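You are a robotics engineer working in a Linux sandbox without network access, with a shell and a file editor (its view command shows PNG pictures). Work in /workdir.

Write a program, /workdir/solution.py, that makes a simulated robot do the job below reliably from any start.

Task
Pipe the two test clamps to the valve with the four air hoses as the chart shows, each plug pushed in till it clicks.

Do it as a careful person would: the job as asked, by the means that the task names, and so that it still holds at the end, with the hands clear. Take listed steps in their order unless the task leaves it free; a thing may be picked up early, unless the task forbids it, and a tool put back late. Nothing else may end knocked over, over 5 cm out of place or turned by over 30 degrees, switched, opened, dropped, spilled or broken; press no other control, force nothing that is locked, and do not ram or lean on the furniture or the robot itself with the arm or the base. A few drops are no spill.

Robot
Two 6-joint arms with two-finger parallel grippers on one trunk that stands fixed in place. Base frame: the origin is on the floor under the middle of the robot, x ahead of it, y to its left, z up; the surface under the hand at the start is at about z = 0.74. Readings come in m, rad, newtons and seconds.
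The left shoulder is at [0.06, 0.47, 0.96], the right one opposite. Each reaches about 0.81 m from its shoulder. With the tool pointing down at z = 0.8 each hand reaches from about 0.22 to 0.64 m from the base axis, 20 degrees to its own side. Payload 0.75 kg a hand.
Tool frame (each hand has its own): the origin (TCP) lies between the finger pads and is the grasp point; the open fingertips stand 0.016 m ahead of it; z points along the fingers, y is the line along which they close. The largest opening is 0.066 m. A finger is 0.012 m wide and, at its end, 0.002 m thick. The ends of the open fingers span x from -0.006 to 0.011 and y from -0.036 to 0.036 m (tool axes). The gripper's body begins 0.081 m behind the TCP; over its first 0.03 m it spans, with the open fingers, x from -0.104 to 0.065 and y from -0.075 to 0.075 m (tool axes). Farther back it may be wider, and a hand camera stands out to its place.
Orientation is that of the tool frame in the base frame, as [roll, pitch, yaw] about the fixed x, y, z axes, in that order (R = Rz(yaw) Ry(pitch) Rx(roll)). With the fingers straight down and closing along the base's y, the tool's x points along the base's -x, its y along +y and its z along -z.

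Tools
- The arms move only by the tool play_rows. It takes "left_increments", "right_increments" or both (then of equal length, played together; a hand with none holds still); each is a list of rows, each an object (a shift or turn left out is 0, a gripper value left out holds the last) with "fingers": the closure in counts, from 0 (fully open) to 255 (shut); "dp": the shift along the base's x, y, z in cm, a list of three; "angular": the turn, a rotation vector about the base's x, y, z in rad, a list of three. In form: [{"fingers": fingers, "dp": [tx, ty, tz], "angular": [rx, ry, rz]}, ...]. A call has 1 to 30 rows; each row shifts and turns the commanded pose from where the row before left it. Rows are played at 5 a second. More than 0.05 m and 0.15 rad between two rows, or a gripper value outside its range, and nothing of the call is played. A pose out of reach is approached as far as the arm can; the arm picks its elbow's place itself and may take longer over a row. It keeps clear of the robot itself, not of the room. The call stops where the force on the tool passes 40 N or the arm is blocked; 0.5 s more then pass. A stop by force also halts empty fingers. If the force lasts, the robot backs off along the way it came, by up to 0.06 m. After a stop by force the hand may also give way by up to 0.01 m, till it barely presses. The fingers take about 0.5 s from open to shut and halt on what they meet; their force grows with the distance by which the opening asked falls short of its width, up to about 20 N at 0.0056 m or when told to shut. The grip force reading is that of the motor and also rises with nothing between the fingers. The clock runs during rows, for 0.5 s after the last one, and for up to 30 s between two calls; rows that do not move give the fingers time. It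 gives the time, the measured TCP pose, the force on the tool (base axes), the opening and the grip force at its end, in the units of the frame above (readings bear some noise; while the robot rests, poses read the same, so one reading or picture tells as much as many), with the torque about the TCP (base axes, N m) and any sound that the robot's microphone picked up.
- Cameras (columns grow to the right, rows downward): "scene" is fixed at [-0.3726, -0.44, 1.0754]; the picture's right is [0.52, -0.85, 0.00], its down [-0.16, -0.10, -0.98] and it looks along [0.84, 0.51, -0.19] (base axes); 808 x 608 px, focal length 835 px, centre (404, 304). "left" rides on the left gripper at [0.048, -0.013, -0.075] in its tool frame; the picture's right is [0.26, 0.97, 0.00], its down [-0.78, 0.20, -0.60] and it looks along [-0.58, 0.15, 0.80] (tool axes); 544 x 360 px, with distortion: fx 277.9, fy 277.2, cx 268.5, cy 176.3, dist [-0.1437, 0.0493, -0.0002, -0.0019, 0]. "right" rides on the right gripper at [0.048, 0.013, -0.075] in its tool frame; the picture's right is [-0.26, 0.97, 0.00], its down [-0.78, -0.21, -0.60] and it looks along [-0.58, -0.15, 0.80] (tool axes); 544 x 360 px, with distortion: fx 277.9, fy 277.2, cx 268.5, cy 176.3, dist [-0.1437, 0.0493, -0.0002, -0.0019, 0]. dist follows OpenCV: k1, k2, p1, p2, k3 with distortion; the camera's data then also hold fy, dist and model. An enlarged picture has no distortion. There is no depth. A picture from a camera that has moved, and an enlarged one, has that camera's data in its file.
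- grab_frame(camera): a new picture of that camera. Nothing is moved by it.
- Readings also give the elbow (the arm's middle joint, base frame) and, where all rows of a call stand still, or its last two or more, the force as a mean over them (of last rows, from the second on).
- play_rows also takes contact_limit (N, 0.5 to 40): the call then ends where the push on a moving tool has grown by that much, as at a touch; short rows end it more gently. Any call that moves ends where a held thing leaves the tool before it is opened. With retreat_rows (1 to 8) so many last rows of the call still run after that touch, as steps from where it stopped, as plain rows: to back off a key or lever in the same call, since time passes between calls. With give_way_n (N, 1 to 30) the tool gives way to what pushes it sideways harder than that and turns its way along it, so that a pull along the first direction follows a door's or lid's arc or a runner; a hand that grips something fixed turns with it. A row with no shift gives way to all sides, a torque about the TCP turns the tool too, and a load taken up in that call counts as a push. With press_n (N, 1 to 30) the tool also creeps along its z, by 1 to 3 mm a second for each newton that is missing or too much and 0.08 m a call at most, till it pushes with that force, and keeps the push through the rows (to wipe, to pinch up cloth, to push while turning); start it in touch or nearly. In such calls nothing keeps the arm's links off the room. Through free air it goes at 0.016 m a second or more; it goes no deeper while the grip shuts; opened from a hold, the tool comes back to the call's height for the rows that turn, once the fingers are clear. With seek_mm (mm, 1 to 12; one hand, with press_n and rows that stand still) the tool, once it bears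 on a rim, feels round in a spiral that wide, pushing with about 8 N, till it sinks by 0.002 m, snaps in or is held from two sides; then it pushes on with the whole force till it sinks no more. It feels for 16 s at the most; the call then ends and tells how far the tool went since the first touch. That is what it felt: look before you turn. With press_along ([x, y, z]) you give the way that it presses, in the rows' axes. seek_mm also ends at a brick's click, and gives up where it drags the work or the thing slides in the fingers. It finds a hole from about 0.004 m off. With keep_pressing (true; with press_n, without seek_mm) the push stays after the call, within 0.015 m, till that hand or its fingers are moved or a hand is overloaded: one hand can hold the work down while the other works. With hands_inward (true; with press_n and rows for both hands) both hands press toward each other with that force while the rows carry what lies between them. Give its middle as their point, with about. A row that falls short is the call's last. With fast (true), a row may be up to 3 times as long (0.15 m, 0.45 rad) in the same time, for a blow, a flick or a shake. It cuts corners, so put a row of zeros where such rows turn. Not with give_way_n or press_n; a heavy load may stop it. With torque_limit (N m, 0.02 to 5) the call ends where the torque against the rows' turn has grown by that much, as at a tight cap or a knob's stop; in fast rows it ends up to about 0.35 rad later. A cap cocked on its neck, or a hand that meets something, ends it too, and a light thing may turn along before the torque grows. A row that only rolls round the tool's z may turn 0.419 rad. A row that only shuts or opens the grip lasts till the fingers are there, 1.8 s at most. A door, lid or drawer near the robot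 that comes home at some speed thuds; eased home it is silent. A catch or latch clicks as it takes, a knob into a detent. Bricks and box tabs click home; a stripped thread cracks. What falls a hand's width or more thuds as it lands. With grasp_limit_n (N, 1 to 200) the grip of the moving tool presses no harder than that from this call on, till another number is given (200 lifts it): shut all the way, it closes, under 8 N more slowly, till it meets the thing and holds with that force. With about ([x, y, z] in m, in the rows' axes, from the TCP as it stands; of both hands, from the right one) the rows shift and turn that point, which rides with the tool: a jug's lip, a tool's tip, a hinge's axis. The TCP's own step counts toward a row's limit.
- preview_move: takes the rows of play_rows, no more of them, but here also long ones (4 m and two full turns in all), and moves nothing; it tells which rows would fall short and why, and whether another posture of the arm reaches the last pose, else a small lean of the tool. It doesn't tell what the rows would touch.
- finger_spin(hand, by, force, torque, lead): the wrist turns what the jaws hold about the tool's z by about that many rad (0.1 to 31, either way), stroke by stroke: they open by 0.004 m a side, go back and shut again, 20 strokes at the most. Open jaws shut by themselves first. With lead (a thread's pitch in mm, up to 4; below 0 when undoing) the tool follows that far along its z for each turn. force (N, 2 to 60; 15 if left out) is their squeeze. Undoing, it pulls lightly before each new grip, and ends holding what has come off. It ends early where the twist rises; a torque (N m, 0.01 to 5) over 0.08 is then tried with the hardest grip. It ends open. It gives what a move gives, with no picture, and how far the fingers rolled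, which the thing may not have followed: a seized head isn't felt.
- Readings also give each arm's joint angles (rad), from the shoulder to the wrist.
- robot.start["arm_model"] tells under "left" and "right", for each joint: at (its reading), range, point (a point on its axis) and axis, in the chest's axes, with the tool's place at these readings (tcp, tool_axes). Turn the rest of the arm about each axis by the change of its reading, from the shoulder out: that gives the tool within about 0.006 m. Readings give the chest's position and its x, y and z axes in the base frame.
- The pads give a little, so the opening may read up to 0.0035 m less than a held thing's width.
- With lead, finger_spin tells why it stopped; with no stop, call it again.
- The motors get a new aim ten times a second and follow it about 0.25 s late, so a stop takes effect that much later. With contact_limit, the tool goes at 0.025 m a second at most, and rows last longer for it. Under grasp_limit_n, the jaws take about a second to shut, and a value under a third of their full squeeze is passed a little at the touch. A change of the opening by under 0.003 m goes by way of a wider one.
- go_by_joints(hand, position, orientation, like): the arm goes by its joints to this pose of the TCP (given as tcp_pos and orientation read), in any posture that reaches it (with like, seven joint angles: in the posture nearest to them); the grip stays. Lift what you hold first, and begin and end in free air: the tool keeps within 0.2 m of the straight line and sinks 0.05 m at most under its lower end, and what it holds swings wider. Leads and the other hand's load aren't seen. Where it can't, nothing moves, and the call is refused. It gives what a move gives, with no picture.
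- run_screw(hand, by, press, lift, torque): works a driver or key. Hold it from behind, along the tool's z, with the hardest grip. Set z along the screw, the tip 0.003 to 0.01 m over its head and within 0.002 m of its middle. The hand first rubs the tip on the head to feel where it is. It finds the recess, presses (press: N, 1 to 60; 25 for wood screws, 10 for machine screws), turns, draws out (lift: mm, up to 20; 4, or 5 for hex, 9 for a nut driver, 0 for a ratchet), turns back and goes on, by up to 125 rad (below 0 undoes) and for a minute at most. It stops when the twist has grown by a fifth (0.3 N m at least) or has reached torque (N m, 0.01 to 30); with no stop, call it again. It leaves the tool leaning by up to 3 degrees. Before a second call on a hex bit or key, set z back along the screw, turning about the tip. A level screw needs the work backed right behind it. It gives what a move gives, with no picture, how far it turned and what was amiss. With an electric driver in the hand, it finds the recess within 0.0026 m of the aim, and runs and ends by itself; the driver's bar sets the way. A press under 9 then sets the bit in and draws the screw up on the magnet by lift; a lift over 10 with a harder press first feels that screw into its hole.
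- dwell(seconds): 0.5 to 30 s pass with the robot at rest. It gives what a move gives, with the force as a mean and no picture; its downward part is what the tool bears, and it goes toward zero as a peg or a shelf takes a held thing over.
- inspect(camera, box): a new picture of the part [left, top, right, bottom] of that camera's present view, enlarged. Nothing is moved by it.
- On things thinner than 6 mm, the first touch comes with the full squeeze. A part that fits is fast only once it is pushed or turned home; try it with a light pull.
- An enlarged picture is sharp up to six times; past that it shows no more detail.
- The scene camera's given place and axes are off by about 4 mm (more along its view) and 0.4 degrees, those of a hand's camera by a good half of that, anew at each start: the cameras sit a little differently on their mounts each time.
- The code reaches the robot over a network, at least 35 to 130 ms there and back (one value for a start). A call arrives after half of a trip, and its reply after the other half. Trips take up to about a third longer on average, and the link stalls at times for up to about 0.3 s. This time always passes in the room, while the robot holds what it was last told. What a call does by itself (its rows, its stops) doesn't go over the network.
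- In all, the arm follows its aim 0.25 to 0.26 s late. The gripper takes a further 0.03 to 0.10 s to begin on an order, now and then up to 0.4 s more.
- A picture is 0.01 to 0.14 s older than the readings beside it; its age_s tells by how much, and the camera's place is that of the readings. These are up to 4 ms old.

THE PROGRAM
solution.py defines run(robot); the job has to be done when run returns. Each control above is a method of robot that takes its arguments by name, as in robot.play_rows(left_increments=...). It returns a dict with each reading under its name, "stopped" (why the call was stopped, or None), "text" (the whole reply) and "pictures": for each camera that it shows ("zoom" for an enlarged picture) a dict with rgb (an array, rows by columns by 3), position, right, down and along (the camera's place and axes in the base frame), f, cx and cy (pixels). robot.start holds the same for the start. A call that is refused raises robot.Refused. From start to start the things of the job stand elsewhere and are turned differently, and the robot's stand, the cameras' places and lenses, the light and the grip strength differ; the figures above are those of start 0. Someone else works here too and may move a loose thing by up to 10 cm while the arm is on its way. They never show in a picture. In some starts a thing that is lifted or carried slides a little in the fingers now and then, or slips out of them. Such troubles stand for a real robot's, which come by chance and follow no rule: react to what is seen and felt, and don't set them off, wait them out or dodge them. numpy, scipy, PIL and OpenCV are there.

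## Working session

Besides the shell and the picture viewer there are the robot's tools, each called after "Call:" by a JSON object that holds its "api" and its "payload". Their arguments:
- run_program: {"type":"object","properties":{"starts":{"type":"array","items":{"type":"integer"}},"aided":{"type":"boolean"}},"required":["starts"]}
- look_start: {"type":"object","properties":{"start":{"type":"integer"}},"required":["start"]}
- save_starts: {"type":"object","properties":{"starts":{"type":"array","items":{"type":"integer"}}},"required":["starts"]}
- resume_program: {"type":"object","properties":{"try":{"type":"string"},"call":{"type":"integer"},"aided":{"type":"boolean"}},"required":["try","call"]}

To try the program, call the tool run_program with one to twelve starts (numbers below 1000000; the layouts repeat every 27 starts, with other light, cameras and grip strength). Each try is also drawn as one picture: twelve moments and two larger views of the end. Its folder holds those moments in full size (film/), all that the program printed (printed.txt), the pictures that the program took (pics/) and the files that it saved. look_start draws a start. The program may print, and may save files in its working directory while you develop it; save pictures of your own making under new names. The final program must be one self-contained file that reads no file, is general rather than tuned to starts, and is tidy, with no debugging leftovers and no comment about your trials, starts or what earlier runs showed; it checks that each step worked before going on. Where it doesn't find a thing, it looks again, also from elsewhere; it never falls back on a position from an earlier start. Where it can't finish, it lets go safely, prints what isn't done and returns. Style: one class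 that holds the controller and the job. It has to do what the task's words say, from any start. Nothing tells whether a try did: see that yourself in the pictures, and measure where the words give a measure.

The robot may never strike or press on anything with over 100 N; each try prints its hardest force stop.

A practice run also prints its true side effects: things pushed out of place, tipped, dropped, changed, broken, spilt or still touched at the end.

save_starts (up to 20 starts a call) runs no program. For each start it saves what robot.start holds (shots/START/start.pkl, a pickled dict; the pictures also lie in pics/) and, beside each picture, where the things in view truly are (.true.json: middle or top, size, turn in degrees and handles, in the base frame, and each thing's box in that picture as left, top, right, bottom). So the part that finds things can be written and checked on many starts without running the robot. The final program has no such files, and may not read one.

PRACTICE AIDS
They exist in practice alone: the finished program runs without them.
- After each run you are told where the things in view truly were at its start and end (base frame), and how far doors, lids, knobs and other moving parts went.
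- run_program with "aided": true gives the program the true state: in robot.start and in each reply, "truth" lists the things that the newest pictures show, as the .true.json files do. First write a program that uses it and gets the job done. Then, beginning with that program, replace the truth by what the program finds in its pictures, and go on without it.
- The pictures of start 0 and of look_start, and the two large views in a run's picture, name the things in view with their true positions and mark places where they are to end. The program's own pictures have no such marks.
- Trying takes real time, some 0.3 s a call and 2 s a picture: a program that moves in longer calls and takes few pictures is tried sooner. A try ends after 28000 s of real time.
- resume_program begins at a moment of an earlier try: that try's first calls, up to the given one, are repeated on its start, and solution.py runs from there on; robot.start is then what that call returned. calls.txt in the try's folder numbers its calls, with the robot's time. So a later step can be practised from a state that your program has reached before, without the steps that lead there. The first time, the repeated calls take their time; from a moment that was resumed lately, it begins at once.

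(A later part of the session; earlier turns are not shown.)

```bash
cd /workdir && sed -n 330,720p prog.py
```

```text
        return q

    def hand(self, arm, q):
        """The tool's true place and axes at these joint readings."""
        p, R, _ = self.forward(arm, q + arm.offset)
        return (p - self.origin) @ self.frame, self.frame.T @ R

    def joints(self, arm, pose, q):
        """The joint readings, near q, at which the tool truly has this pose."""
        place, axes = self.origin + self.frame @ pose[:3], self.frame @ tool_axes(pose)
        return self.inverse(arm, place, axes, q + arm.offset) - arm.offset

    def pose(self, arm):
        p, R = self.hand(arm, arm.q)
        heading, roll, tilt = Rotation.from_matrix(R @ FINGERS_DOWN).as_euler("ZXY", degrees=True)
        return self.unwound(arm, np.r_[p, heading, -tilt, roll])

    def to_wrist(self, arm, poses):
        return drawn_back(poses, WRIST)[..., :3] - (arm.points[1] - self.origin) @ self.frame

    def unwound(self, arm, pose):
        """The pose with its heading counted so that the wrist stays within its range."""
        return np.r_[pose[:3], wrap(pose[3], heading_of(self.to_wrist(arm, pose))), pose[4:]]

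    def overreach(self, arm, poses):
        """How far the poses lie beyond the arm's reach; a degree of twist counts as 1 mm."""
        wrist = self.to_wrist(arm, poses)
        twist = abs(wrap(poses[..., 3] - heading_of(wrist)))
        return np.max([length(wrist) - REACH, 0.19 - length(wrist), (twist - 150) / 1000], axis=0)

    def within_reach(self, arm, pose):
        wrist, reach = self.to_wrist(arm, pose), np.interp(pose[2], [0.15, 0.4], [FULL_REACH, REACH])
        return shifted(pose, wrist * (min(1, reach / length(wrist)) - 1))

    def collides(self, poses):
        points = poses[..., None, :3] + GRIPPER @ np.swapaxes(tool_axes(poses), -1, -2)
        heights = np.maximum(sample(self.heights, points), STAND_HEIGHT * (points[..., 0] < STAND_FRONT - self.origin[0]))
        return ((heights > 0) & (points[..., 2] < heights) | (abs(points[..., 1]) > BENCH_END)).any(-1)

    def listen(self, reply):
        sounds = "".join(line for line in reply["text"].splitlines() if "heard" in line)
        self.heard += sounds
        self.popped |= "pop" in sounds
        return reply

    def send(self, arm, rows):
        self.reply = self.listen(self.robot.play_rows(**{arm.name + "_increments": rows}))
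        for each in self.arms:
            self.read(each)
        if self.reply["stopped"]:
            arm.aim = arm.q
            raise RuntimeError(f"the {arm.name} arm was stopped: {self.reply['stopped']}")
        if "out of reach" in self.reply["text"]:
            arm.aim = arm.q + arm.sag
            raise RuntimeError(f"the {arm.name} arm fell short")

    def aim(self, arm, aims):
        """Leads the commanded pose through these joint angles."""
        rows, last = [], self.forward(arm, arm.aim)
        for aim in aims:
            now = self.forward(arm, aim)
            shift, twist = now[0] - last[0], turn_between(last[1], now[1])
            count = int(max(length(shift) / 0.04, length(twist) / 0.14)) + 1
            rows += [{"dp": list(100 * shift / count), "angular": list(twist / count)}] * count
            last = now
        arm.aim = aims[-1]
        for first in range(0, len(rows), 30):
            self.send(arm, rows[first:first + 30])

    def move(self, arm, *goals, pace=0.025, learn=True):
        """Goes through the poses; each joint is led by its friction band and its sag."""
        path = [self.pose(arm)]
        for goal in goals:
            way = self.unwound(arm, goal) - path[-1]
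            count = int(max(length(way[:3]) / pace, abs(way[3:]).max() / (280 * pace))) + 1
            path += list(np.linspace(path[-1], path[-1] + way, count + 1)[1:])
        q = before = arm.q
        lead, aims = np.clip(arm.aim - arm.q - arm.sag, -PLAY, PLAY), []
        for pose in path[1:]:
            step = np.clip(self.joints(arm, self.within_reach(arm, pose), q), *arm.limits) - q
            q = q + step
            lead = lead + (PLAY * np.sign(step) - lead) * np.minimum(abs(step) / 0.001, 1)
            aims.append(q + arm.sag + lead)
        self.aim(arm, aims)
        if learn:
            lag = arm.aim - arm.q
            sag = np.where(abs(arm.q - before) > 0.002, lag - lead, np.clip(arm.sag, lag - PLAY, lag + PLAY))
            if abs(sag).max() < MOST_SAG:
                arm.sag = arm.sag + (sag - arm.sag) * 0.6
            else:
                arm.aim = arm.q + arm.sag + lead

    def advance(self, arm, line, step, learn=True):
        """Steps along a line parallel to x, far enough that neither shoulder nor elbow has to turn back."""
        here = np.r_[self.pose(arm)[0], line[1:]]
        q = self.joints(arm, here, arm.q)
        rates = (self.joints(arm, shifted(here, [0.001, 0, 0]), q) - q) / 0.001
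        ahead = np.clip(((arm.q - q) / rates)[1:3].max(), 0, 0.003)
        self.move(arm, shifted(here, [ahead + step, 0, 0]), learn=learn)

    def press(self, arm, line, force):
        """Presses along a line parallel to x: towards the rig, or away from it with a force below 0."""
        q = self.joints(arm, np.r_[self.pose(arm)[0] + 0.001 * np.sign(force), line[1:]], arm.q)
        J, inwards = self.forward(arm, q)[2], np.r_[self.frame[:, 0], 0, 0, 0]
        lead = PLAY * np.clip(np.linalg.solve(J, inwards) * 2, -1, 1) * np.sign(force)
        self.aim(arm, [q + arm.sag + lead + force * inwards @ J / STIFFNESS])

    def park(self, arm, variant=0):
        """Lifts the hand clear, to where its camera overlooks this arm's half of the bench."""
        too_far = max(self.origin[0] - 0.47, 0)
        pose = (WATCH + ELSEWHERE[variant % len(ELSEWHERE)] - too_far * np.array([1, 0, 0, 0, 0, 110])) * arm.mirror
        pose[1] -= self.origin[1]
        if length(self.pose(arm)[:3] - pose[:3]) > 0.02:
            self.move(arm, pose, pace=0.035)
        if arm.gap < 0.06:
            self.set_fingers(arm, FULL_OPENING)

    def set_fingers(self, arm, opening):
        self.send(arm, [{"fingers": max(int(round(255 * (1 - opening / FULL_OPENING))), 0)}])

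    # ---- Finding the rig ----

    def picture(self, arm, rows):
        half = (rows[1] - rows[0]) * 272 // 360
        box = [272 - half, rows[0], 272 + half, rows[1]]
        data = self.listen(self.robot.inspect(camera=arm.name, box=box))["pictures"]["zoom"]
        tool = np.c_[data["right"], data["down"], data["along"]] @ arm.eye_axes.T
        tool = Rotation.from_matrix(tool).as_matrix()
        red, green, blue = np.moveaxis(np.log(blur(data["rgb"], 0.6) + 10), -1, 0)
        return self.locate(SimpleNamespace(
            arm=arm, gap=arm.gap, q=self.inverse(arm, data["position"] - tool @ arm.mount, tool, arm.q),
            light=(red + green + blue) / 3, tint=red - green + 1j * (blue - green) - arm.bench,
            lens=np.array([[data["f"], 0, data["cx"]], [0, data["f"], data["cy"]], [0, 0, 1]])))

    def locate(self, view):
        view.tcp, view.tool = self.hand(view.arm, view.q)
        view.place, view.axes = view.tcp + view.tool @ view.arm.eye, view.tool @ view.arm.eye_axes
        return view

    def find_fingertips(self, arm):
        """Corrects the camera's place on the hand by where it sees the fingertips against the bare bench."""
        def parts(x):
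            end = FINGER_END + [0, view.gap / 2, 0]
            return [("sleeve", view.tcp + (x + end * [1, side, 1]) @ view.tool.T) for side in (1, -1)]

        self.set_fingers(arm, 0.045)
        for pose in BARE_VIEWS:
            self.move(arm, pose * arm.mirror, pace=0.035)
            view = self.picture(arm, HOVER)
            dark = np.clip((np.percentile(view.light, 80) - view.light - 0.3) / 1.2, 0, 1)
            x, found = fit_outline(view, {"sleeve": dark, "brass": 0 * dark}, parts, np.zeros(3), 0, np.full(3, 0.004))
            if found > 0.25:
                arm.eye = arm.eye - x
                break

    @staticmethod
    def brass_spots(view):
        """The pixels at the middle of all brass things of about a port's size."""
        brass = ndimage.binary_fill_holes(solid(shade(view.tint, "brass") > 0, 5, 6))
        _, _, stats, pixels = cv2.connectedComponentsWithStats(brass.astype(np.uint8))
        distance = length(unproject(view, pixels, ROW[0, 2]) - view.place)
        size = np.sqrt(stats[:, cv2.CC_STAT_AREA]) * distance / view.lens[0, 0]
        return pixels[(size > 0.004) & (size < 0.022) & (distance < 0.8)]

    def match_row(self, view):
        """Picks out the row of ports by its spacing."""
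        pixels = self.brass_spots(view)
        spots, row = unproject(view, pixels, ROW[0, 2]) @ [1, 1j, 0], ROW @ [1, 1j, 0]
        best, match = 5.2, None
        for first, second, (a, b) in product(spots, spots, combinations(row, 2)):
            scale = (second - first) / (b - a)
            if abs(scale - 1) < 0.4:
                misses = abs(first + scale * (row[:, None] - a) - spots) / 0.012
                score = np.maximum(1 - misses.min(1) ** 2, 0).sum()
                if score > best:
                    hit = misses.min(1) < 1
                    best, match = score, (view, ROW[hit], pixels[misses.argmin(1)[hit]])
        return match

    def match_near(self, view):
        """Pairs each port with the brass spot where it is expected."""
        pixels = self.brass_spots(view)
        misses = length(unproject(view, pixels, ROW[0, 2]) - ROW[:, None])
        clear = past_fingers(view, ROW - view.place, 0.002)
        inside = (abs(project(view, ROW) / view.light.shape[::-1] - 0.5) < 0.475).all(1)
        hit = ((misses < 0.02).sum(1) == 1) & clear & inside
        return (view, ROW[hit], pixels[misses[hit].argmin(1)]) if hit.any() else None

    def calibrate(self):
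        """Fits the rig's place and the offsets of the joint readings to all sightings of ports."""
        def misfit(x):
            self.origin, self.frame = x[:3].copy(), turn([0, 0, x[3]])
            for arm, offset in zip(self.arms, x[4:].reshape(2, 6)):
                arm.offset = offset.copy()
            misses = [(project(self.locate(view), places) - pixels).ravel() / view.lens[0, 0] / 0.008
                      for view, places, pixels in self.sightings]
            return np.concatenate(misses + [x[4:] / 0.03, [(x[2] - BENCH_HEIGHT) / 0.002]])

        yaw = np.radians(heading_of(self.frame[:, 0]))
        start = np.r_[self.origin, yaw, self.arms[0].offset, self.arms[1].offset]
        misfit(least_squares(misfit, start, loss="soft_l1", f_scale=2, x_scale=0.02).x)

    def balance_white(self, view):
        """Notes the bench's colour as this camera shows it, unless the bench is overexposed."""
        seen, flat = self.visible(view)
        seen &= GRID[..., 0] > -0.2
        if np.median(flat(view.light)[seen]) < np.log(240):
            view.arm.bench += np.median(flat(view.tint.real)[seen]) + 1j * np.median(flat(view.tint.imag)[seen])

    def find_edge(self, view):
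        seen, flat = self.visible(self.locate(view))
        light = np.ma.median(np.ma.array(flat(view.light), mask=~seen), axis=1)
        x = GRID[5:-5, 0, 0]
        drops = np.ma.filled(light[10:] - light[:-10], 0) * (x < -0.15)
        self.edge = max(self.edge, x[drops > 0.8 * drops.max()].max(initial=-1))

    def find_rig(self, variant):
        for arm in self.arms:
            self.find_fingertips(arm)
            self.park(arm, variant)
            from_above = self.picture(arm, WHOLE)
            self.balance_white(from_above)
            for tilt in (0, -8, 8, -16, 16):
                self.move(arm, (ROW_VIEW + ELSEWHERE[variant] + [0, 0, 0, 0, tilt, 0]) * arm.mirror)
                match = self.match_row(self.picture(arm, WHOLE))
                if match:
                    break
            else:
                raise RuntimeError(f"the {arm.name} camera does not find the ports")
            self.sightings.append(match)
            self.calibrate()
            for pose in PORT_VIEWS:
                self.move(arm, pose * arm.mirror)
                match = self.match_near(self.picture(arm, WHOLE))
                if match:
                    self.sightings.append(match)
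                    self.calibrate()
            self.find_edge(from_above)
            self.park(arm)

    # ---- Finding the hoses ----

    def visible(self, view):
        """What of the bench the picture shows, and a function that turns a picture into a top view."""
        pixels = project(view, GRID).astype(np.float32)

        def flat(image):
            return cv2.remap(image.astype(np.float32), pixels, None, cv2.INTER_LINEAR)

        seen = (flat(np.ones(view.light.shape)) > 0.99) & (GRID[..., 0] > self.edge)
        ray = GRID[seen] - view.place
        clear = past_fingers(view, ray, 0.003) & (length(ray) < 0.73)
        for height in (0.005, 0.025, 0.045, 0.075, 0.1, 0.135):
            if height < view.place[2]:
                clear &= sample(self.heights, view.place + ray * (view.place[2] - height) / -ray[:, 2:]) < height
        seen[seen] = clear
        return seen, flat

    def top_view(self, view):
        """Adds to a picture what of the bench it shows, and a mask of each material on it."""
        view.seen, flat = self.visible(view)
        view.masks = {name: solid(view.seen & (flat(shade(view.tint, name)) > 0.3), 3) for name in HUES}
        coloured = ndimage.binary_dilation(np.any(list(view.masks.values()), axis=0))
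        light = flat(view.light)
        dark = cv2.morphologyEx(light * view.seen, cv2.MORPH_CLOSE, disc(33)) - light > 0.5
        view.masks["black"] = solid(view.seen & ~coloured & dark & (flat(greyness(view.tint)) > 0.5), 7)
        view.plugs = [plug for colour in CHART for plug in self.find_plugs(view.masks, colour)]
        for plug in view.plugs:
            forwards, sideways = ((GRID[..., :2] - plug.place[:2]) @ along(plug.heading + angle) for angle in (0, 90))
            ferrule = (abs(forwards + 0.016) < 0.009) & (abs(sideways) < 0.006)
            view.masks["black"] = solid(view.masks["black"] & ~ferrule, 1)
            view.masks[plug.colour] |= ferrule & (abs(sideways) < 0.004)
        return view

    def survey(self, views):
        """The masks and plugs on the bench, each place taken from the picture that shows most around it."""
        views = [self.top_view(view) for view in views]
        margins = [cv2.distanceTransform(view.seen.astype(np.uint8), cv2.DIST_L2, 3) for view in views]
        source = np.argmax(margins, axis=0)
        masks = {name: np.choose(source, [view.masks[name] for view in views]) for name in views[0].masks}
        found = [(sample(margin, plug.place), plug) for view, margin in zip(views, margins) for plug in view.plugs]
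        plugs = []
        for _, plug in sorted(found, key=lambda pair: -pair[0]):
            if all(other.colour != plug.colour or length(plug.place - other.place) > 0.035 for other in plugs):
                plugs.append(plug)
        return SimpleNamespace(views=views, masks=masks, plugs=sorted(plugs, key=lambda plug: -plug.score))

    def find_plugs(self, masks, colour):
        """Sleeves of this colour with brass at one end."""
        sleeves = blur(masks[colour], 4.5)
        peaks = (sleeves > 0.62) & (sleeves == cv2.dilate(sleeves, np.ones((21, 21))))
        headings = np.arange(-180, 180, 4)
        axes = np.stack([along(headings), along(headings + 90)], 1)
        nudges = np.array(list(product(range(-6, 7, 2), repeat=2))) / 1000
        plugs = []
        for peak in GRID[peaks][:, :2]:
            def share(image, lengths, widths):
                points = np.array(list(product(lengths, widths))) / 1000 @ axes
                return sample(image, peak + nudges[:, None, None] + points).mean(-1)

            sleeve = share(masks[colour], (-9, -5, 0, 5, 9), (-5, -2, 2, 5))
            brass = share(masks["brass"], (13, 16, 19, 22, 25, 28), (-2, 0, 2))
            flanks = share(masks[colour], (-18, -8, 0, 8), (-10, 10))
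            hose = share(masks[colour], (-23, -26, -29, -32), (-1, 1))
            score = sleeve + brass + (hose - flanks) / 2
            best = np.unravel_index(score.argmax(), score.shape)
            if sleeve[best] > 0.55 and brass[best] > 0.25:
                plugs.append(SimpleNamespace(colour=colour, place=np.r_[peak + nudges[best[0]], SLEEVE_RADIUS],
                                             heading=headings[best[1]], radius=SLEEVE_RADIUS, score=score[best]))
        return plugs

    def scene(self, bench, colour):
        """The loose plugs and straight bits of one hose, and the clutter around them."""
        own, anchors = bench.masks[colour], [port - [PLUG_END, 0, 0] for port in self.ports_fitted(colour)]
        others = np.any([mask for name, mask in bench.masks.items() if name != colour], axis=0)
        plugs = [plug for plug in bench.plugs if plug.colour == colour][:2 - len(anchors)]
        bits, points = [], GRID[own][:, :2]
        tree = cKDTree(points)
        for seed in points[np.unique(np.rint(points / 0.012), axis=0, return_index=True)[1]]:
            centre = points[tree.query_ball_point(seed, 0.012)].mean(0)
            near = points[tree.query_ball_point(centre, 0.012)]
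            if (len(near) > 60 and all(length(centre - plug.place[:2]) > 0.032 for plug in plugs)
                    and all(length(centre - anchor[:2]) > 0.15 for anchor in anchors)):
                spread, directions = np.linalg.eigh(np.cov(near.T))
                if spread[0] < 0.003 ** 2 and spread[1] > 0.0055 ** 2:
                    bits.append(SimpleNamespace(place=np.r_[near.mean(0), HOSE_RADIUS],
                                                heading=heading_of(directions[:, 1]), radius=HOSE_RADIUS))
        return SimpleNamespace(colour=colour, arm=self.arm_for(colour), anchors=anchors, plugs=plugs, bits=bits,
                               own=own, others=others)

    def overview(self, variant):
        """The whole bench as both hands see it from above."""
        for arm in self.arms:
            self.park(arm, variant)
        views = [self.picture(arm, rows) for arm in self.arms for rows in HALVES]
        if self.popped:
            self.fitted = {name for colour in CHART for name in CHART[colour]
                           if name in self.fitted and self.shows_plug(views, colour, name)}
            self.heights, self.popped = self.obstacles(), False
        return self.survey(views)

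    def shows_plug(self, views, colour, name):
        """Whether a picture shows a sleeve of this colour at the port."""
        patch = np.array(list(product((-3, 0, 3), (-3, 0, 3), [0]))) / 1000
        points = PORTS[name] - [SEATED, 0, 0] + patch * [2, 1, 0] + patch[:, None]
        return any(ndimage.map_coordinates(self.material_maps(view, colour)["sleeve"], project(view, points).T[::-1],
                                           order=1).mean(0).max() > 0.33 for view in views)

    def ports_fitted(self, colour):
        return [PORTS[name] for name in CHART[colour] if name in self.fitted]

    def arm_for(self, colour):
        return self.arms[int(PORTS[CHART[colour][1]][1] < 0)]

    @staticmethod
    def lies_under(bench, colour, other):
        """Whether a picture shows a gap in one hose that the other one fills."""
        for view in bench.views:
            labels, count = ndimage.label(view.masks[colour], np.ones((3, 3)))
            ferrules = grown(blur(view.masks[colour], 4.5) > 0.62, 25)
            cover = grown(solid(view.masks[other], 1, 100), 5 if other == "black" else 1)
            for a, b in combinations([np.argwhere(labels == index + 1) for index in range(count)], 2):
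                distances, nearest = cKDTree(a).query(b)
                end = distances.argmin()
                gap = tuple(np.rint(np.linspace(b[end], a[nearest[end]], 11)).astype(int).T)
                if distances[end] < 70 and cover[gap].mean() > 0.5 and not ferrules[gap].all():
                    return True
        return False

    @staticmethod
    def loose_end(scene):
        """Where the loose plug nearest to its arm lies, or would lie if the hose went on straight."""
        ends = [plug.place for plug in scene.plugs]
        known = scene.anchors + ends
        if len(known) < 2 and scene.bits:
            start = known[0] if known else min((bit.place for bit in scene.bits), key=lambda p: scene.arm.side * p[1])
            last = max(scene.bits, key=lambda bit: length(bit.place - start))
            way, onwards = (last.place - start)[:2], along(last.heading)
            hidden = max(HOSE_LENGTH - length(way), 0.03)
            ends.append(last.place + np.r_[hidden * onwards * np.sign(onwards @ way), 0])
        return max(ends, key=lambda end: scene.arm.side * end[1] - max(-0.25 - end[0], 0) * 9, default=None)

    @staticmethod
    def material_maps(view, colour):
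        if colour == "black":
            sleeve = np.clip((np.percentile(view.light, 90) - view.light - 0.4) / 1.0, 0, 1)
            sleeve = sleeve * greyness(view.tint)
        else:
            sleeve = shade(view.tint, colour)
        return {"sleeve": sleeve, "brass": shade(view.tint, "brass")}
```

```bash
cd /workdir && sed -n 720,1120p prog.py
```

```text
    def measure_lying(self, view, plug):
        """Refines the place and heading of a plug from close by."""
        def parts(x):
            return plug_parts(np.r_[x[:2], SLEEVE_RADIUS], np.r_[along(x[2]), 0])

        start = np.r_[plug.place[:2] - 0.006 * along(plug.heading), plug.heading]
        x, _ = fit_outline(view, self.material_maps(view, plug.colour), parts, start, start, np.array([0.005, 0.005, 8]))
        plug.place[:2], plug.heading = x[:2], x[2]

    # ---- Picking up and towing ----

    def grips(self, arm, scene, spots, to_insert):
        """All ways for this arm to take hold at these spots, the best first."""
        if to_insert:
            ways = np.array(list(product([0], [TILT], [0, -8, 8, -15, 15])))
        else:
            ways = np.array(list(product([0, 180], [0, TILT, -20], [0, -10, 10, -20, 20])))
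        grips, things = [], scene.own | scene.others
        legs = np.array([PORTS[name][1] for name in self.fitted])
        for spot in spots:
            forward, sideways = along(spot.heading), along(spot.heading + 90)
            beyond = np.arange(0.003, 0.0135, 0.001)
            offsets = np.multiply.outer([1, -1], spot.radius + beyond)[..., None, None] * sideways
            taken = sample(things, spot.place[:2] + offsets + np.linspace(-0.008, 0.008, 9)[:, None] * forward)
            room = np.where(taken.mean(-1) > 0.2, beyond, beyond[-1]).min(-1)
            fingers = spot.radius + np.minimum(room / 2 - 0.0017, 0.005)
            crowding = np.clip((0.009 - room) / 0.006, 0, 1).sum() * 3

            poses = np.c_[np.zeros((len(ways), 3)), ways + [spot.heading, 0, 0]]
            axes = tool_axes(poses)
            height = spot.place[2] - spot.radius + (abs(axes[:, 2]) @ [0.006, fingers.mean(), FINGERTIP])
            depth = (spot.place[2] - height - 0.002 * axes[:, 2, 0]) / axes[:, 2, 2]
            poses[:, :3] = spot.place - 0.002 * axes[:, :, 0] - depth[:, None] * axes[:, :, 2]
            poses[:, :2] += sideways * (fingers[0] - fingers[1]) / 2
            possible = (self.overreach(arm, poses) < 0) & ~self.collides(poses) & ~self.collides(drawn_back(poses, 0.05))
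            costs = crowding + (ways[:, 2] / 15) ** 2 + (spot.radius == HOSE_RADIUS) * (1 + abs(ways[:, 1]) / 40)
            stems = poses[:, 1] + (0.03 - poses[:, 2]) * axes[:, 1, 2] / axes[:, 2, 2]
            costs += 3 * (spot.place[0] > -0.14) * (abs(stems[:, None] - legs) < 0.016).any(1)
            grips += [SimpleNamespace(arm=arm, spot=spot, pose=pose, opening=fingers.sum(), cost=cost, to_insert=to_insert)
                      for pose, cost in zip(poses[possible], costs[possible])]
        return sorted(grips, key=lambda grip: grip.cost)

    def look_closely(self, grip, colour):
        """The grip as it has to be, seen from just above it."""
        view = self.picture(grip.arm, HOVER)
        scene = self.scene(self.survey([view]), colour)
        spots = scene.plugs if grip.spot.radius == SLEEVE_RADIUS else scene.bits
        spots = [spot for spot in spots if length(spot.place - grip.spot.place) < 0.04]
        if grip.spot.radius == SLEEVE_RADIUS:
            for plug in spots:
                self.measure_lying(view, plug)
        grips = [other for other in self.grips(grip.arm, scene, spots, grip.to_insert)
                 if abs(wrap(other.pose[3] - grip.pose[3])) < 60]
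        return min(grips, default=None, key=lambda other: other.cost + length(other.pose[4:] - grip.pose[4:]) / 8
                   + length(other.spot.place - grip.spot.place) / 0.01)

    def home_in(self, grip, colour):
        """Hovers over the spot, and looks again till the grip is as planned."""
        arm, misses = grip.arm, 0
        self.move(arm, drawn_back(grip.pose, 0.13), pace=0.035)
        self.set_fingers(arm, 0.027 if grip.pose[0] > -0.05 else 0.045)
        for _ in range(4):
            self.move(arm, drawn_back(shifted(grip.pose, np.r_[0.01 * misses * along(grip.pose[3]), 0]), 0.05 + 0.01 * misses))
            seen = self.look_closely(grip, colour)
            if not seen:
                misses += 1
            elif length(seen.pose[:3] - grip.pose[:3]) < 0.014 and abs(wrap(seen.pose[3:] - grip.pose[3:])).max() < 12:
                return seen
            if misses > 2:
                break
            grip = seen or grip
        raise RuntimeError(f"no hold on the {colour} hose where it was seen")

    def touch_down(self, arm, pose):
        """Comes down along the fingers in short steps till their tips touch the bench."""
        for distance in (0.036, 0.026, 0.018, 0.012, 0.008, 0.005, 0.002, -0.001, -0.004, -0.007):
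            sag, force = arm.sag, arm.force[2]
            self.move(arm, drawn_back(pose, distance))
            if distance < 0.015 and arm.force[2] > force + 6:
                arm.sag = sag
                self.move(arm, drawn_back(self.pose(arm), 0.001))
                return

    def take(self, grip, colour):
        """Comes down over the spot till the fingertips touch the bench, and shuts the fingers."""
        arm = grip.arm
        self.tried_spots.append(grip.spot.place)
        grip = self.home_in(grip, colour)
        self.set_fingers(arm, grip.opening)
        self.touch_down(arm, grip.pose)
        self.set_fingers(arm, 0)
        self.check_hold(arm, grip.spot.radius)
        arm.put_down = drawn_back(self.pose(arm), 0.003)
        self.move(arm, shifted(self.pose(arm), [0, 0, 0.04]))
        self.check_hold(arm, grip.spot.radius)
        self.tried_spots.pop()
        return grip

    @staticmethod
    def check_hold(arm, radius):
        if not -0.0035 < arm.gap - 2 * radius < 0.001:
            raise RuntimeError(f"the {arm.name} fingers do not hold what they should")

    @staticmethod
    def over_bench(pose):
        """The nearest pose in which a hand can turn freely in front of the rig."""
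        return np.r_[min(pose[0], -0.09), pose[1], max(pose[2], 0.075), pose[3:]]

    def let_go(self, arm):
        self.set_fingers(arm, max(arm.gap, 0.004) + 0.01)
        arm.put_down = None
        self.move(arm, drawn_back(self.pose(arm), 0.03))
        self.move(arm, drawn_back(self.pose(arm), 0.1))

    def plan_shift(self, scene, end):
        """The grip and goal that leave the end of the hose best placed for the arm that fits it."""
        def beyond(values, limit):
            return 100 * np.maximum(values - limit, 0)

        arm, side = scene.arm, scene.arm.side
        nearest = max(self.edge + 0.08, STAND_FRONT + 0.1 - self.origin[0])
        goals = np.array(list(product(np.arange(-0.06, nearest - 0.04, -0.02), np.arange(-0.15, 0.56, 0.02) * side,
                                      np.array([65, 90, 115]) * side)))
        places, headings, ones = goals[:, :2], goals[:, 2], np.ones(len(goals))
        clearance = cv2.distanceTransform((~scene.others).astype(np.uint8), cv2.DIST_L2, 5) / 1000
        spots = [spot for spot in scene.plugs + scene.bits if length(spot.place - end) < 0.3]
        best = (np.inf, None, None)
        for grip in [grip for each in self.arms for grip in self.grips(each, scene, spots, False)]:
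            spot, trail = grip.spot, length(end - grip.spot.place)
            ahead = along(spot.heading) @ (end - spot.place)[:2]
            forwards = spot.heading + 180 * (ahead < 0)
            swing, way = wrap(headings - forwards), places - spot.place[:2]
            turned = self.unwound(grip.arm, grip.pose)[3] + swing
            landing = places + trail * along(headings)
            picks = np.c_[landing, 0.016 * ones, headings, TILT * ones, 0 * ones]
            drops = np.c_[places, (grip.pose[2] + 0.004) * ones, turned, grip.pose[4] * ones, 0 * ones]
            cost = (grip.cost + (grip.arm is not arm) + 12 * trail + 20 * (trail - abs(ahead))
                    + 4 * length(way) + abs(swing) / 60 + 2 * self.failures_at(spot)
                    + beyond(self.overreach(arm, picks), -0.03) + beyond(-length(landing - end[:2]), -0.04)
                    + beyond(landing[:, 0], -0.07) / 3 + beyond(-landing[:, 0], -nearest) / 2
                    + beyond(-sample(clearance, landing), -0.03) + beyond(-sample(clearance, places), -0.02) / 2)
            possible = (self.overreach(grip.arm, drops) < 0) & (abs(turned - heading_of(self.to_wrist(grip.arm, drops))) < 150)
            if scene.anchors:
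                possible &= length(drops[:, :3] - scene.anchors[0]) < self.leash(scene, spot, end)
                cost += 150 * trail * length(places - self.at_ease(scene, HOSE_LENGTH - trail))
            else:
                cost += beyond(-way @ along(forwards), 0) / 8
            better = np.flatnonzero(possible & (cost < best[0]))
            for choice in better[np.argsort(cost[better])]:
                if not self.collides(drops[choice]):
                    best = (cost[choice], grip, drops[choice])
                    break
        if best[1] is None:
            raise RuntimeError(f"the {scene.colour} hose offers no hold")
        return best[1:]

    def failures_at(self, spot):
        return sum(length(spot.place - tried) < 0.025 for tried in self.tried_spots)

    @staticmethod
    def at_ease(scene, distance):
        """Where a hose that curves outwards from its fitted plug lies at this distance along it."""
        bend = min(distance / BEND_RADIUS, np.radians(105))
        way = BEND_RADIUS * np.array([-np.sin(bend), 1 - np.cos(bend)]) + (distance - BEND_RADIUS * bend) * along(75)
        return scene.anchors[0][:2] + way * [1, scene.arm.side]

    @staticmethod
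    def leash(scene, spot, end):
        """How far from its fitted plug this spot of a hose may be taken without drawing it taut."""
        return max(HOSE_LENGTH - length(end - spot.place) - 0.1, 0.88 * length(spot.place - scene.anchors[0]))

    def shift(self, scene, end):
        """Carries the end of a hose to a free place within its arm's reach."""
        planned, goal = self.plan_shift(scene, end)
        arm = self.take(planned, scene.colour).arm
        lift = [0, 0, min(0.04 + 0.55 * length(end - planned.spot.place), 0.16)]
        path = np.array([self.over_bench(shifted(pose, lift)) for pose in (arm.put_down, goal)])
        if end[0] < self.edge:
            path[1, 0] = -0.09
        for anchor in scene.anchors:
            ways = path[:, :3] - anchor
            room = np.sqrt(np.maximum(self.leash(scene, planned.spot, end) ** 2 - ways[:, 2] ** 2, 0.06 ** 2))
            path[:, :2] = anchor[:2] + ways[:, :2] * np.minimum(room / length(ways[:, :2]), 1)[:, None]
        self.move(arm, *path, pace=0.018)
        self.move(arm, goal, pace=0.018)
        self.let_go(arm)

    def lay_out(self, arm, port):
        """Lifts the whole hose by the plug in hand and lays it down with its tail beside the rig.

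        A hose that trails towards the middle is first drawn out from under the others.
        """
        pose, to_port = self.pose(arm), [0, port[1], 0]
        if pose[3] * arm.side > 30:
            lifting = [way for way in DRAWING * arm.mirror if (way[1] - pose[1]) * arm.side > 0] + [HANGING * arm.mirror]
        else:
            lifting = [np.r_[pose[:2] - 0.1 * along(pose[3]), 0.3, pose[3], 45, 0]]
        laying = shifted(LAYING * arm.mirror, to_port)
        self.move(arm, *lifting, laying[0], pace=0.02)
        self.listen(self.robot.dwell(seconds=3))
        self.move(arm, *laying[1:], pace=0.02)
        self.move(arm, np.r_[laying[-1, :3], 0, TILT, 0], pace=0.012)
        arm.put_down = shifted(SET_ASIDE * arm.mirror, to_port)

    def hangs_over(self, arm, colour):
        """Whether the hose in hand runs over the bench's edge, as the other hand sees it."""
        other = self.arms[arm.side > 0]
        self.move(other, LOOKOUT * other.mirror, pace=0.035)
        hose = self.top_view(self.picture(other, HOVER)).masks[colour]
        return (hose & (GRID[..., 0] < self.edge + 0.02) & (GRID[..., 1] * arm.side > -0.1)).sum() > 50

    # ---- Plugging in ----

    def measure_held(self, arm, colour, expected, last):
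        """Where the plug is in the fingers ([x, y, z, tilt, skew]) and where the port is."""
        view = self.picture(arm, SLIT)
        maps = self.material_maps(view, colour)

        def parts(x):
            return plug_parts(view.tcp + view.tool @ x[:3], view.tool @ plug_axis(x)) + port_parts(x[5:])

        spread = np.array([0.004, 0.0015, 0.001, 4, 1, 0.003, 0.003, 0.003])
        return fit_outline(view, maps, parts, last, expected, spread)[0]

    @staticmethod
    def in_line(layout, roll, distance):
        """The pose that has the plug on the port's axis with its tip this far before the port."""
        pose = np.array([0, 0, 0, 0, layout[3], roll], float)
        pose[:3] = layout[5:] - [distance, 0, 0] - tool_axes(pose) @ (layout[:3] + NOSE * plug_axis(layout))
        return pose

    def mouth(self, arm, layout):
        """The pose that has the plug's tip at the port, leaning no more than the arm's reach demands."""
        for roll in -arm.side * np.arange(31):
            if self.overreach(arm, self.in_line(layout, roll, -0.02)) < 0:
                break
        return shifted(self.in_line(layout, roll, 0), arm.bias)

    def line_up(self, arm, colour, expected, layout, aim):
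        """Brings the plug's tip just before the port, measuring both on the way."""
        mouth = shifted(self.mouth(arm, layout), aim)
        self.move(arm, shifted(mouth, [-0.036, 0, 0]))
        for distance in (0.028, 0.019, 0.005):
            for _ in range(6):
                rest = mouth[0] - self.pose(arm)[0]
                if rest > distance:
                    self.advance(arm, mouth, 0.001 + rest / 8)
            if distance > 0.01:
                self.check_hold(arm, SLEEVE_RADIUS)
                layout = self.measure_held(arm, colour, expected, layout)
                mouth = shifted(self.mouth(arm, layout), aim)
        if layout[0] > 0.009 or self.collides(shifted(mouth, [SEATED - 0.008, 0, 0])):
            raise RuntimeError(f"the {colour} plug has shifted in the fingers")
        return layout, mouth

    def push(self, arm, mouth):
        """Pushes along the port's axis, ever harder, till the plug clicks or sticks. Gives the depth."""
        free, force, depth = arm.force[0], 0, self.pose(arm)[0] - mouth[0]
        self.heard = ""
        while not self.clicked() and depth < 0.02 and force < (13 if depth < ENTERED else 45):
            before = depth
            if force:
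                self.press(arm, mouth, force)
            else:
                self.advance(arm, mouth, 0.0015, learn=False)
            depth, resistance = self.pose(arm)[0] - mouth[0], free - arm.force[0]
            if depth - before < 0.001 or (not force and resistance > 3):
                force += 3
            if length(arm.force) > 32 or (depth < ENTERED and resistance > 11):
                break
        if self.clicked():
            self.press(arm, mouth, min(force, 12))
        self.aim(arm, [arm.q + arm.sag])
        return depth

    def clicked(self):
        return self.heard.rfind("snap") > self.heard.rfind("pop")

    def push_from_behind(self, arm, mouth, layout):
        """Takes hold of a plug that is half in behind its sleeve, where the fingers cannot slide, and pushes."""
        behind = shifted(mouth, [layout[0] - 0.022, 0, 0])
        self.set_fingers(arm, 0.02)
        self.move(arm, shifted(behind, [0.002, 0, 0]))
        self.advance(arm, behind, 0.003)
        self.advance(arm, behind, 0.002)
        self.set_fingers(arm, 0)
        self.push(arm, behind)

    def insert(self, arm, colour, name):
        """Pushes the plug in hand into its port till it clicks."""
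        layout = expected = np.r_[0.002, 0, 0.011, TILT, 0, PORTS[name]]
        before = shifted(self.mouth(arm, layout), [-0.043, 0, 0])
        self.move(arm, before)
        for aim in AIMS * [1, arm.side, 1]:
            layout, mouth = self.line_up(arm, colour, expected, layout, aim)
            entered = self.push(arm, mouth) > ENTERED
            if self.clicked():
                arm.bias += np.clip(aim + (self.pose(arm) - mouth)[:3], -0.002, 0.002) * [0, 0.4, 0.4]
            elif entered:
                self.push_from_behind(arm, mouth, layout)
            if entered or self.clicked():
                break
        if not self.clicked():
            raise RuntimeError(f"the {colour} plug does not click into {name}")

    def plug_in(self, grip, colour):
        arm = self.take(grip, colour).arm
        name = next(name for name in CHART[colour] if name not in self.fitted)
        if self.ports_fitted(colour):
            self.move(arm, self.over_bench(self.pose(arm)), self.over_bench(np.r_[PORTS[name], 0, TILT, 0]))
        else:
            for _ in range(4):
                self.lay_out(arm, PORTS[name])
                if not self.hangs_over(arm, colour):
                    break
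        self.insert(arm, colour, name)
        self.fitted.add(name)
        self.heights, self.tries[colour] = self.obstacles(), 0
        self.let_go(arm)

    # ---- The job ----

    def put_back(self, arm):
        if arm.put_down is not None and arm.gap > 0.002:
            above, pose = shifted(arm.put_down, [0, 0, 0.04]), self.pose(arm)
            self.move(arm, np.r_[min(pose[0], -0.06), pose[1:]], self.over_bench(pose), self.over_bench(above))
            self.move(arm, above, arm.put_down)

    def recover(self):
        """Lays down what a hand still holds and lifts both hands clear."""
        for arm in self.arms:
            if not self.attempt(self.put_back, arm):
                self.attempt(self.put_back, arm)
            if arm.gap < 0.05:
                self.attempt(self.let_go, arm)

    def at_edge(self, scene):
        return scene.own[GRID[..., 0] < self.edge + 0.045].sum() > 50

    def next_step(self, bench):
        """The colour, method and arguments of the most promising step.

        A hose that is begun is finished first, and of crossed hoses the upper one goes first.
        Hoses that are out of reach are moved while few fitted ones are in the way.
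        """
        scenes = [self.scene(bench, colour) for colour in CHART if len(self.ports_fitted(colour)) < 2]
        options = []
        for order, scene in enumerate(scenes):
            rank = order / 2 + 1.5 * self.tries[scene.colour] - 20 * len(scene.anchors) - self.at_edge(scene)
            rank += sum(8 + 4 * self.at_edge(other) for other in scenes
                        if other is not scene and self.lies_under(bench, scene.colour, other.colour))
            grips = self.grips(scene.arm, scene, scene.plugs, True)
            for grip in grips:
                cost = grip.cost + 2 * self.failures_at(grip.spot) + 1.5 * (grip.spot.heading * scene.arm.side < 0)
                options.append((rank + cost, scene.colour, self.plug_in, grip, scene.colour))
            end = self.loose_end(scene)
            if end is not None:
                options.append((rank + (4.5 if grips else -2), scene.colour, self.shift, scene, end))
        if not options:
            raise RuntimeError("no loose hose is in sight")
        return min(options, key=lambda option: option[0])[1:]

    def do_step(self, variant):
        bench = self.overview(variant)
        self.finished = len(self.fitted) == len(PORTS)
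        if not self.finished:
            colour, step, *arguments = self.next_step(bench)
            self.tries[colour] += 1
            step(*arguments)

    def attempt(self, step, *arguments):
        """Whether the step went through."""
        try:
            step(*arguments)
            return True
        except (RuntimeError, self.robot.Refused) as setback:
            print(f"Setback: {setback}.")
            return False

    def pipe(self):
        setbacks = 0
        for _ in range(ROUNDS):
            if not self.attempt(self.do_step, setbacks):
                setbacks += 1
                self.recover()
            if self.finished:
                break

    def work(self):
        if any(self.attempt(self.find_rig, variant) for variant in range(len(ELSEWHERE))):
            self.pipe()
        for arm in self.arms:
            self.attempt(self.park, arm)
        missing = [f"{colour} into {name}" for colour in CHART for name in CHART[colour] if name not in self.fitted]
        print(f"Not done: {', '.join(missing)}." if missing else "All eight plugs have clicked in.")


def run(robot):
    Piping(robot).work()
```

```bash
cd /workdir && cat dev/tracer.py; cat src/stub.py; cat dev/t15.py; cat dev/off.py; nproc
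```

```text
"""dev harness: runs prog.Piping with logging, overlays, snapshots"""
import sys,os,time,pickle,traceback,importlib
sys.path[:0]=['/workdir','/workdir/dev']
import prog
from prog import *
np.set_printoptions(precision=1,suppress=True,linewidth=220)
BG={'blue':(255,80,0),'black':(0,0,0),'green':(0,170,0),'red':(0,0,255),'brass':(0,200,255)}
MM=np.array([1000,1000,1000,1,1,1])
def px(p): return (int((p[1]-GRID[0,0,1])*1000),int((p[0]-GRID[0,0,0])*1000))
class Rec:
    def __init__(s,robot,n=0): s._r=robot; s.start=robot.start; s.Refused=robot.Refused; s.log=[]; s.n=n; s.truth=[]; s.rgb=None
    def __getattr__(s,k):
        f=getattr(s._r,k)
        def g(**kw):
            r=f(**kw); s.n+=1
            if r.get('pictures'): s.rgb=list(r['pictures'].values())[0]['rgb']; s.truth=r.get('truth') or []
            t=r.get('text','')
            for l in t.split('\n'):
                if l.startswith('stops so far'): continue
                if 'heard' in l: P('   HEARD',l)
                elif k not in('inspect','grab_frame') and not l.startswith(('time:','left_','right_','chest ','left joints allow','right joints allow','stopped in')): P('   TEXT',l)
            if 'out of reach' in t: P('   JOINTS',r['left_joint angles'],r['right_joint angles'])
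            if r.get('stopped'): P('   STOPPED',r['stopped'])
            return r
        return g
OUT=None; RB=None; CAP=5
def P(*a):
    if OUT: print(f'[{RB.n}]',*a,file=OUT,flush=True)
def overlay(view,parts,col,im):
    k=im.shape[1]/view.light.shape[1]
    for m,pts in parts:
        cv2.polylines(im,[cv2.convexHull(np.rint(((project(view,pts)+.5)*k-.5)*16).astype(np.int32))],True,col,1,cv2.LINE_AA,4)
SHARE=[0]
_fit=prog.fit_outline
def fit(view,maps,parts_of,start,*a,**k):
    r=_fit(view,maps,parts_of,start,*a,**k); x=r[0]; SHARE[0]=r[1]
    if OUT:
        im=np.ascontiguousarray(view.rgb[...,::-1]); overlay(view,parts_of(start),(0,255,255),im); overlay(view,parts_of(x),(255,0,255),im)
        cv2.putText(im,'%.2f'%r[1],(480,20),0,.6,(255,255,255),2); cv2.imwrite(f'v{RB.n:04d}_fit.jpg',im)
    return r
prog.fit_outline=fit
class T(Piping):
    def picture(s,arm,*a,**k):
        v=super().picture(arm,*a,**k); v.rgb=s.robot.rgb; v.n=s.robot.n; v.truth=s.robot.truth
        pickle.dump(v if 0 else dict(q=v.q,gap=v.gap,arm=arm.name,lens=v.lens,tcp=v.tcp,tool=v.tool,place=v.place,axes=v.axes,bench=arm.bench,eye=arm.eye,eye_axes=arm.eye_axes,truth=v.truth,origin=s.origin,frame=s.frame,rgb=v.rgb),open(f'view{v.n:04d}.pkl','wb'))
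        return v
    def true_plugs(s,view,colour):
        return [((np.array(t['centre'])-s.origin)@s.frame,t['yaw']+90) for t in view.truth if t['name']==colour+' hose plug']
    def find_rig(s,*a):
        super().find_rig(*a); P('eyes',[(a.mount-a.eye)*1000 for a in s.arms]); P('rig',s.origin*1000,heading_of(s.frame[:,0]).round(1),'edge',s.edge,[np.degrees(a.offset) for a in s.arms],[np.round(a.bench,2) for a in s.arms])
    def survey(s,views):
        B=super().survey(views); B.views=views
        im=np.full(GRID.shape,150,np.uint8); im[np.any([v.seen for v in views],0)]=255
        for n in B.masks: im[B.masks[n]]=BG[n]
        for p in B.plugs: cv2.line(im,px(p.place),px(p.place[:2]+.05*along(p.heading)),(255,0,255),2)
        if len(views)>1: s._im=im; s._imn=s.robot.n; s.save()
        return B
    def overview(s,*a):
        s.snap(); P('ROUND t',round(s.reply['time']),'fitted',len(s.fitted)); return super().overview(*a)
    def save(s): cv2.imwrite(f'v{s._imn:04d}_top.png',s._im[::-1,::-1][40:])
    def scene(s,B,colour,*a,**k):
        S=super().scene(B,colour,*a,**k); views=B.views
        if len(views)>1:
            for p in S.bits: cv2.circle(s._im,px(p.place),1,(0,255,255),-1)
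            s.save()
        else: cv2.imwrite(f'v{s.robot.n:04d}_near.jpg',views[0].rgb[...,::-1])
        P('  scene',colour,len(views),[(np.round(p.place[:2]*1000),int(p.heading),round(float(p.score),2)) for p in S.plugs],len(S.bits),'| true',list({(*np.round(p[:3]*1000).astype(int).tolist(),int(wrap(h))) for v in views for p,h in s.true_plugs(v,colour)}))
        return S
    def plan_shift(s,*a,**k):
        P('  end',a[1]*1000); t=time.time(); r=super().plan_shift(*a,**k); g,goal=r[:2]
        P('  tow plan',g.arm.name,'r',g.spot.radius,g.pose*MM,'open',round(g.opening*1000),'cost',round(g.cost,2),'->',goal*MM,round(time.time()-t,1))
        cv2.arrowedLine(s._im,px(g.pose),px(goal),(0,120,255),2,tipLength=.05); s.save(); return r
    def look_closely(s,*a,**k):
        g=super().look_closely(*a,**k); P('  close',*((g.pose*MM,'open',round(g.opening*1000),'cost',round(g.cost,2)) if g else ['NONE'])); return g
    def take(s,grip,*a,**k):
        cv2.circle(s._im,px(grip.pose),16,(0,120,255),2); s.save(); P(' take',grip.arm.name,grip.spot.radius,grip.pose*MM,'cost',round(grip.cost,2)); g=super().take(grip,*a,**k)
        P('  taken err',(drawn_back(grip.arm.put_down,-.003)-g.pose)*MM,'gap',round(grip.arm.gap*1000,1),'grip',s.reply[grip.arm.name+'_gripper_force']); return g
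    def measure_held(s,arm,*a,**k):
        t=time.time(); r=super().measure_held(arm,*a,**k); P('  held',r[:5]*[1000,1000,1000,1,1],'port',r[5:]*1000,'pose',s.pose(arm)*MM,'gap',round(arm.gap*1000,1),'share %.2f'%SHARE[0]); return r
    def aim(s,arm,aims,*a,**k):
        super().aim(arm,aims,*a,**k)
        if getattr(s,'_td',None) is not None: s._td.append((round(float(s.pose(arm)[2]-s._ref[2])*1000,1),round(float(arm.force[2]),1)))
        if getattr(s,'_verbose',0): P('     ',(s.pose(arm)-s.unwound(arm,s._ref))*MM,'F',arm.force,'gap',round(arm.gap*1000,1),'tip',s.true_tip(arm))
    def true_tip(s,arm):
        tcp=s.origin+s.frame@s.pose(arm)[:3]
        ts=[t for t in s.reply.get('truth') or [] if 'plug' in t['name'] and length(np.array(t['centre'])-tcp)<0.025]
        if not ts: return None
        t=ts[0]; o=np.array([min((.435,.485,.535),key=lambda v:abs(v-s.origin[0])),min((-.04,.01,.06),key=lambda v:abs(v-s.origin[1])),.74])
        c=np.array(t['centre']); port=min(ROW+o,key=lambda p:length(p-c)); h=wrap(t['yaw']+90)
        return np.r_[(c+np.r_[.0285*along(h),0]-port)*1000,h]
    def verbose(s,f,*a,**k):
        s._verbose=1
        try: return f(*a,**k)
        finally: s._verbose=0
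    def touch_down(s,arm,pose,*a,**k):
        s._ref=pose; n=s.robot.n; s._td=[]
        try: return super().touch_down(arm,pose,*a,**k)
        finally: P('  down in',s.robot.n-n,s._td); s._td=None
    def push(s,arm,mouth,*a,**k):
        s._ref=mouth; P('  push from',(s.pose(arm)-mouth)*MM,'mouth',mouth*MM,'F',arm.force); r=s.verbose(super().push,arm,mouth,*a,**k); P('  pushed',s.clicked(),round(r*1000,1),'bias',arm.bias*1000); return r
    def let_go(s,arm,*a,**k):
        P('  let go',arm.name,s.pose(arm)*MM,'gap',round(arm.gap*1000,1)); super().let_go(arm,*a,**k)
    def attempt(s,step,*a):
        def logged(*a):
            try: step(*a)
            except RuntimeError as e: P('  RECOVER',repr(e)); raise
        return super().attempt(logged,*a)
    def next_step(s,*a):
        r=super().next_step(*a); P('ATTEMPT',r[1].__name__,[r[0]]+([next(n for n in CHART[r[0]] if n not in s.fitted)] if r[1].__name__=='plug_in' else [])); return r
    def lies_under(s,m,a,b):
        r=super().lies_under(m,a,b)
        if r: P('  under',a,b)
        return r
    def lay_out(s,*a):
        super().lay_out(*a); s.shot('laid')
    def find_fingertips(s,*a):
        super().find_fingertips(*a); P('  tips share %.2f'%SHARE[0])
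    def move(s,arm,*a,**k):
        super().move(arm,*a,**k)
        e=(s.pose(arm)-s.unwound(arm,s.within_reach(arm,a[-1])))*MM
        if abs(e[:3]).max()>22 or abs(e[3:]).max()>6: P('   OFF',arm.name,e,'at',a[-1]*MM,'sag',np.degrees(arm.sag))
    def hangs_over(s,*a):
        r=super().hangs_over(*a); cv2.imwrite(f'v{s.robot.n:04d}_look.jpg',s.robot.rgb[...,::-1]); P('  HANGS' if r else '  tail fine'); return r
    def recover(s,*a):
        super().recover(*a); s._setbacks=getattr(s,'_setbacks',0)+1
        if s._setbacks>=CAP: raise SystemError('cap')
    def push_from_behind(s,*a):
        P('  BEHIND'); super().push_from_behind(*a)
    def shot(s,tag=''):
        r=s.robot.grab_frame(camera='scene'); cv2.imwrite(f'v{s.robot.n:04d}_scene.jpg',r['pictures']['scene']['rgb'][...,::-1])
        P('  shot',tag,[(t['name'].split()[0],*np.round(((np.array(t['centre'])-s.origin)@s.frame)*1000).astype(int).tolist(),int(wrap(t['yaw']+90))) for t in r.get('truth') or [] if 'plug' in t['name']])
    def tail(s,colour,arm):
        r=s.robot.grab_frame(camera='scene'); cv2.imwrite(f'v{s.robot.n:04d}_scene.jpg',r['pictures']['scene']['rgb'][...,::-1]); p=s.pose(arm)
        ts=[((np.array(t['centre'])-s.origin)@s.frame,t) for t in r.get('truth') or [] if t['name']==colour+' hose plug']
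        return [(*np.round(c*1000).astype(int).tolist(),int(wrap(t['yaw']+90)),t.get('tilt')) for c,t in ts if length(c-p[:3])>0.04]
    def snap(s):
        d={k:v for k,v in s.__dict__.items() if k not in('robot','sightings','_im')}; d['reply']={k:v for k,v in d['reply'].items() if k!='pictures'}
        pickle.dump(d,open(f'snap{s.robot.n}.pkl','wb'))
def main(robot,script=None,resume=None):
    global OUT,RB
    OUT=open('out.txt','w'); RB=Rec(robot,resume[1] if resume else 0); t0=time.time()
    try:
        if resume:
            C=T.__new__(T); C.__dict__.update(pickle.load(open(f'/workdir/runs/{resume[0]}/snap{resume[1]}.pkl','rb'))); C.robot=RB; C.sightings=[]; C.__dict__.setdefault('popped',False); C.__dict__.setdefault('finished',False)
            for a in C.arms: a.__dict__.setdefault('mount',a.eye); a.__dict__.setdefault('limits',(np.array([[-3.05433, 3.05433], [-1.81514, 1.22173], [0.03491, 3.10669], [-3.05433, 3.05433], [-1.8326, 2.19911], [-3.05433, 3.05433]])+[.1,-.1]).T)
        else: C=T(RB)
        script(C) if script else C.work()
        P('END fitted',len(C.fitted),'t',C.reply['time'],'real',round(time.time()-t0)); print('fitted',len(C.fitted))
    except BaseException:
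        P(traceback.format_exc()); print(traceback.format_exc()[-600:])
import sys; sys.path[:0]=['/workdir','/workdir/dev']
import tracer
def run(robot): tracer.main(robot)
from off import *
seen=set()
for run in sorted([r[5:] for r in glob.glob('runs/0[234]*') if glob.glob(r+'/v00[2-6]*_top.png') and glob.glob(r+'/view000*')],reverse=True):
    st=run.split('start')[1]
    if st in seen: continue
    try: C,vs=bench(run)
    except Exception as e: continue
    seen.add(st); old=C.edge; E=[]
    for f in sorted(glob.glob(f'runs/{run}/view00[0-3]*.pkl')):
        v=view(C,run,int(f[-8:-4]))
        if v.lens[0,0]<300 and v.tcp[2]>.42: C.edge=-.3; C.find_edge(v); E.append(round(float(C.edge),3))
    C.edge=max(E); B=C.survey(vs)
    r=C.next_step(B)
    print(run,round(float(old),3),E,[f'{a}<{b}' for a in CHART for b in CHART if a!=b and C.lies_under(B,a,b)],[c for c in CHART if C.at_edge(C.scene(B,c))],r[0],r[1].__name__)
"""offline: rebuild controller + views from a run"""
import sys,glob,pickle,re; sys.path[:0]=['/workdir','/workdir/dev']
from prog import *
from t10 import load
np.set_printoptions(precision=1,suppress=True,linewidth=200)
def ctl(run,n=None):
    ns=sorted(int(re.findall(r'snap(\d+)',f)[0]) for f in glob.glob(f'runs/{run}/snap*.pkl')); k=ns[0] if n is None else max(i for i in ns if i<n)
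    C=Piping.__new__(Piping); C.__dict__.update(pickle.load(open(f'runs/{run}/snap{k}.pkl','rb'))); return C
def view(C,run,n):
    v=load(f'runs/{run}/view{n:04d}.pkl'); v.arm=C.arms[v.arm=='right']; return C.locate(v)
def bench(run,n=None):
    n=n or int(sorted(glob.glob(f'runs/{run}/v*_top.png'))[0][-12:-8]); C=ctl(run,n)
    return C,[view(C,run,j) for j in range(n-3,n+1)]
2
```

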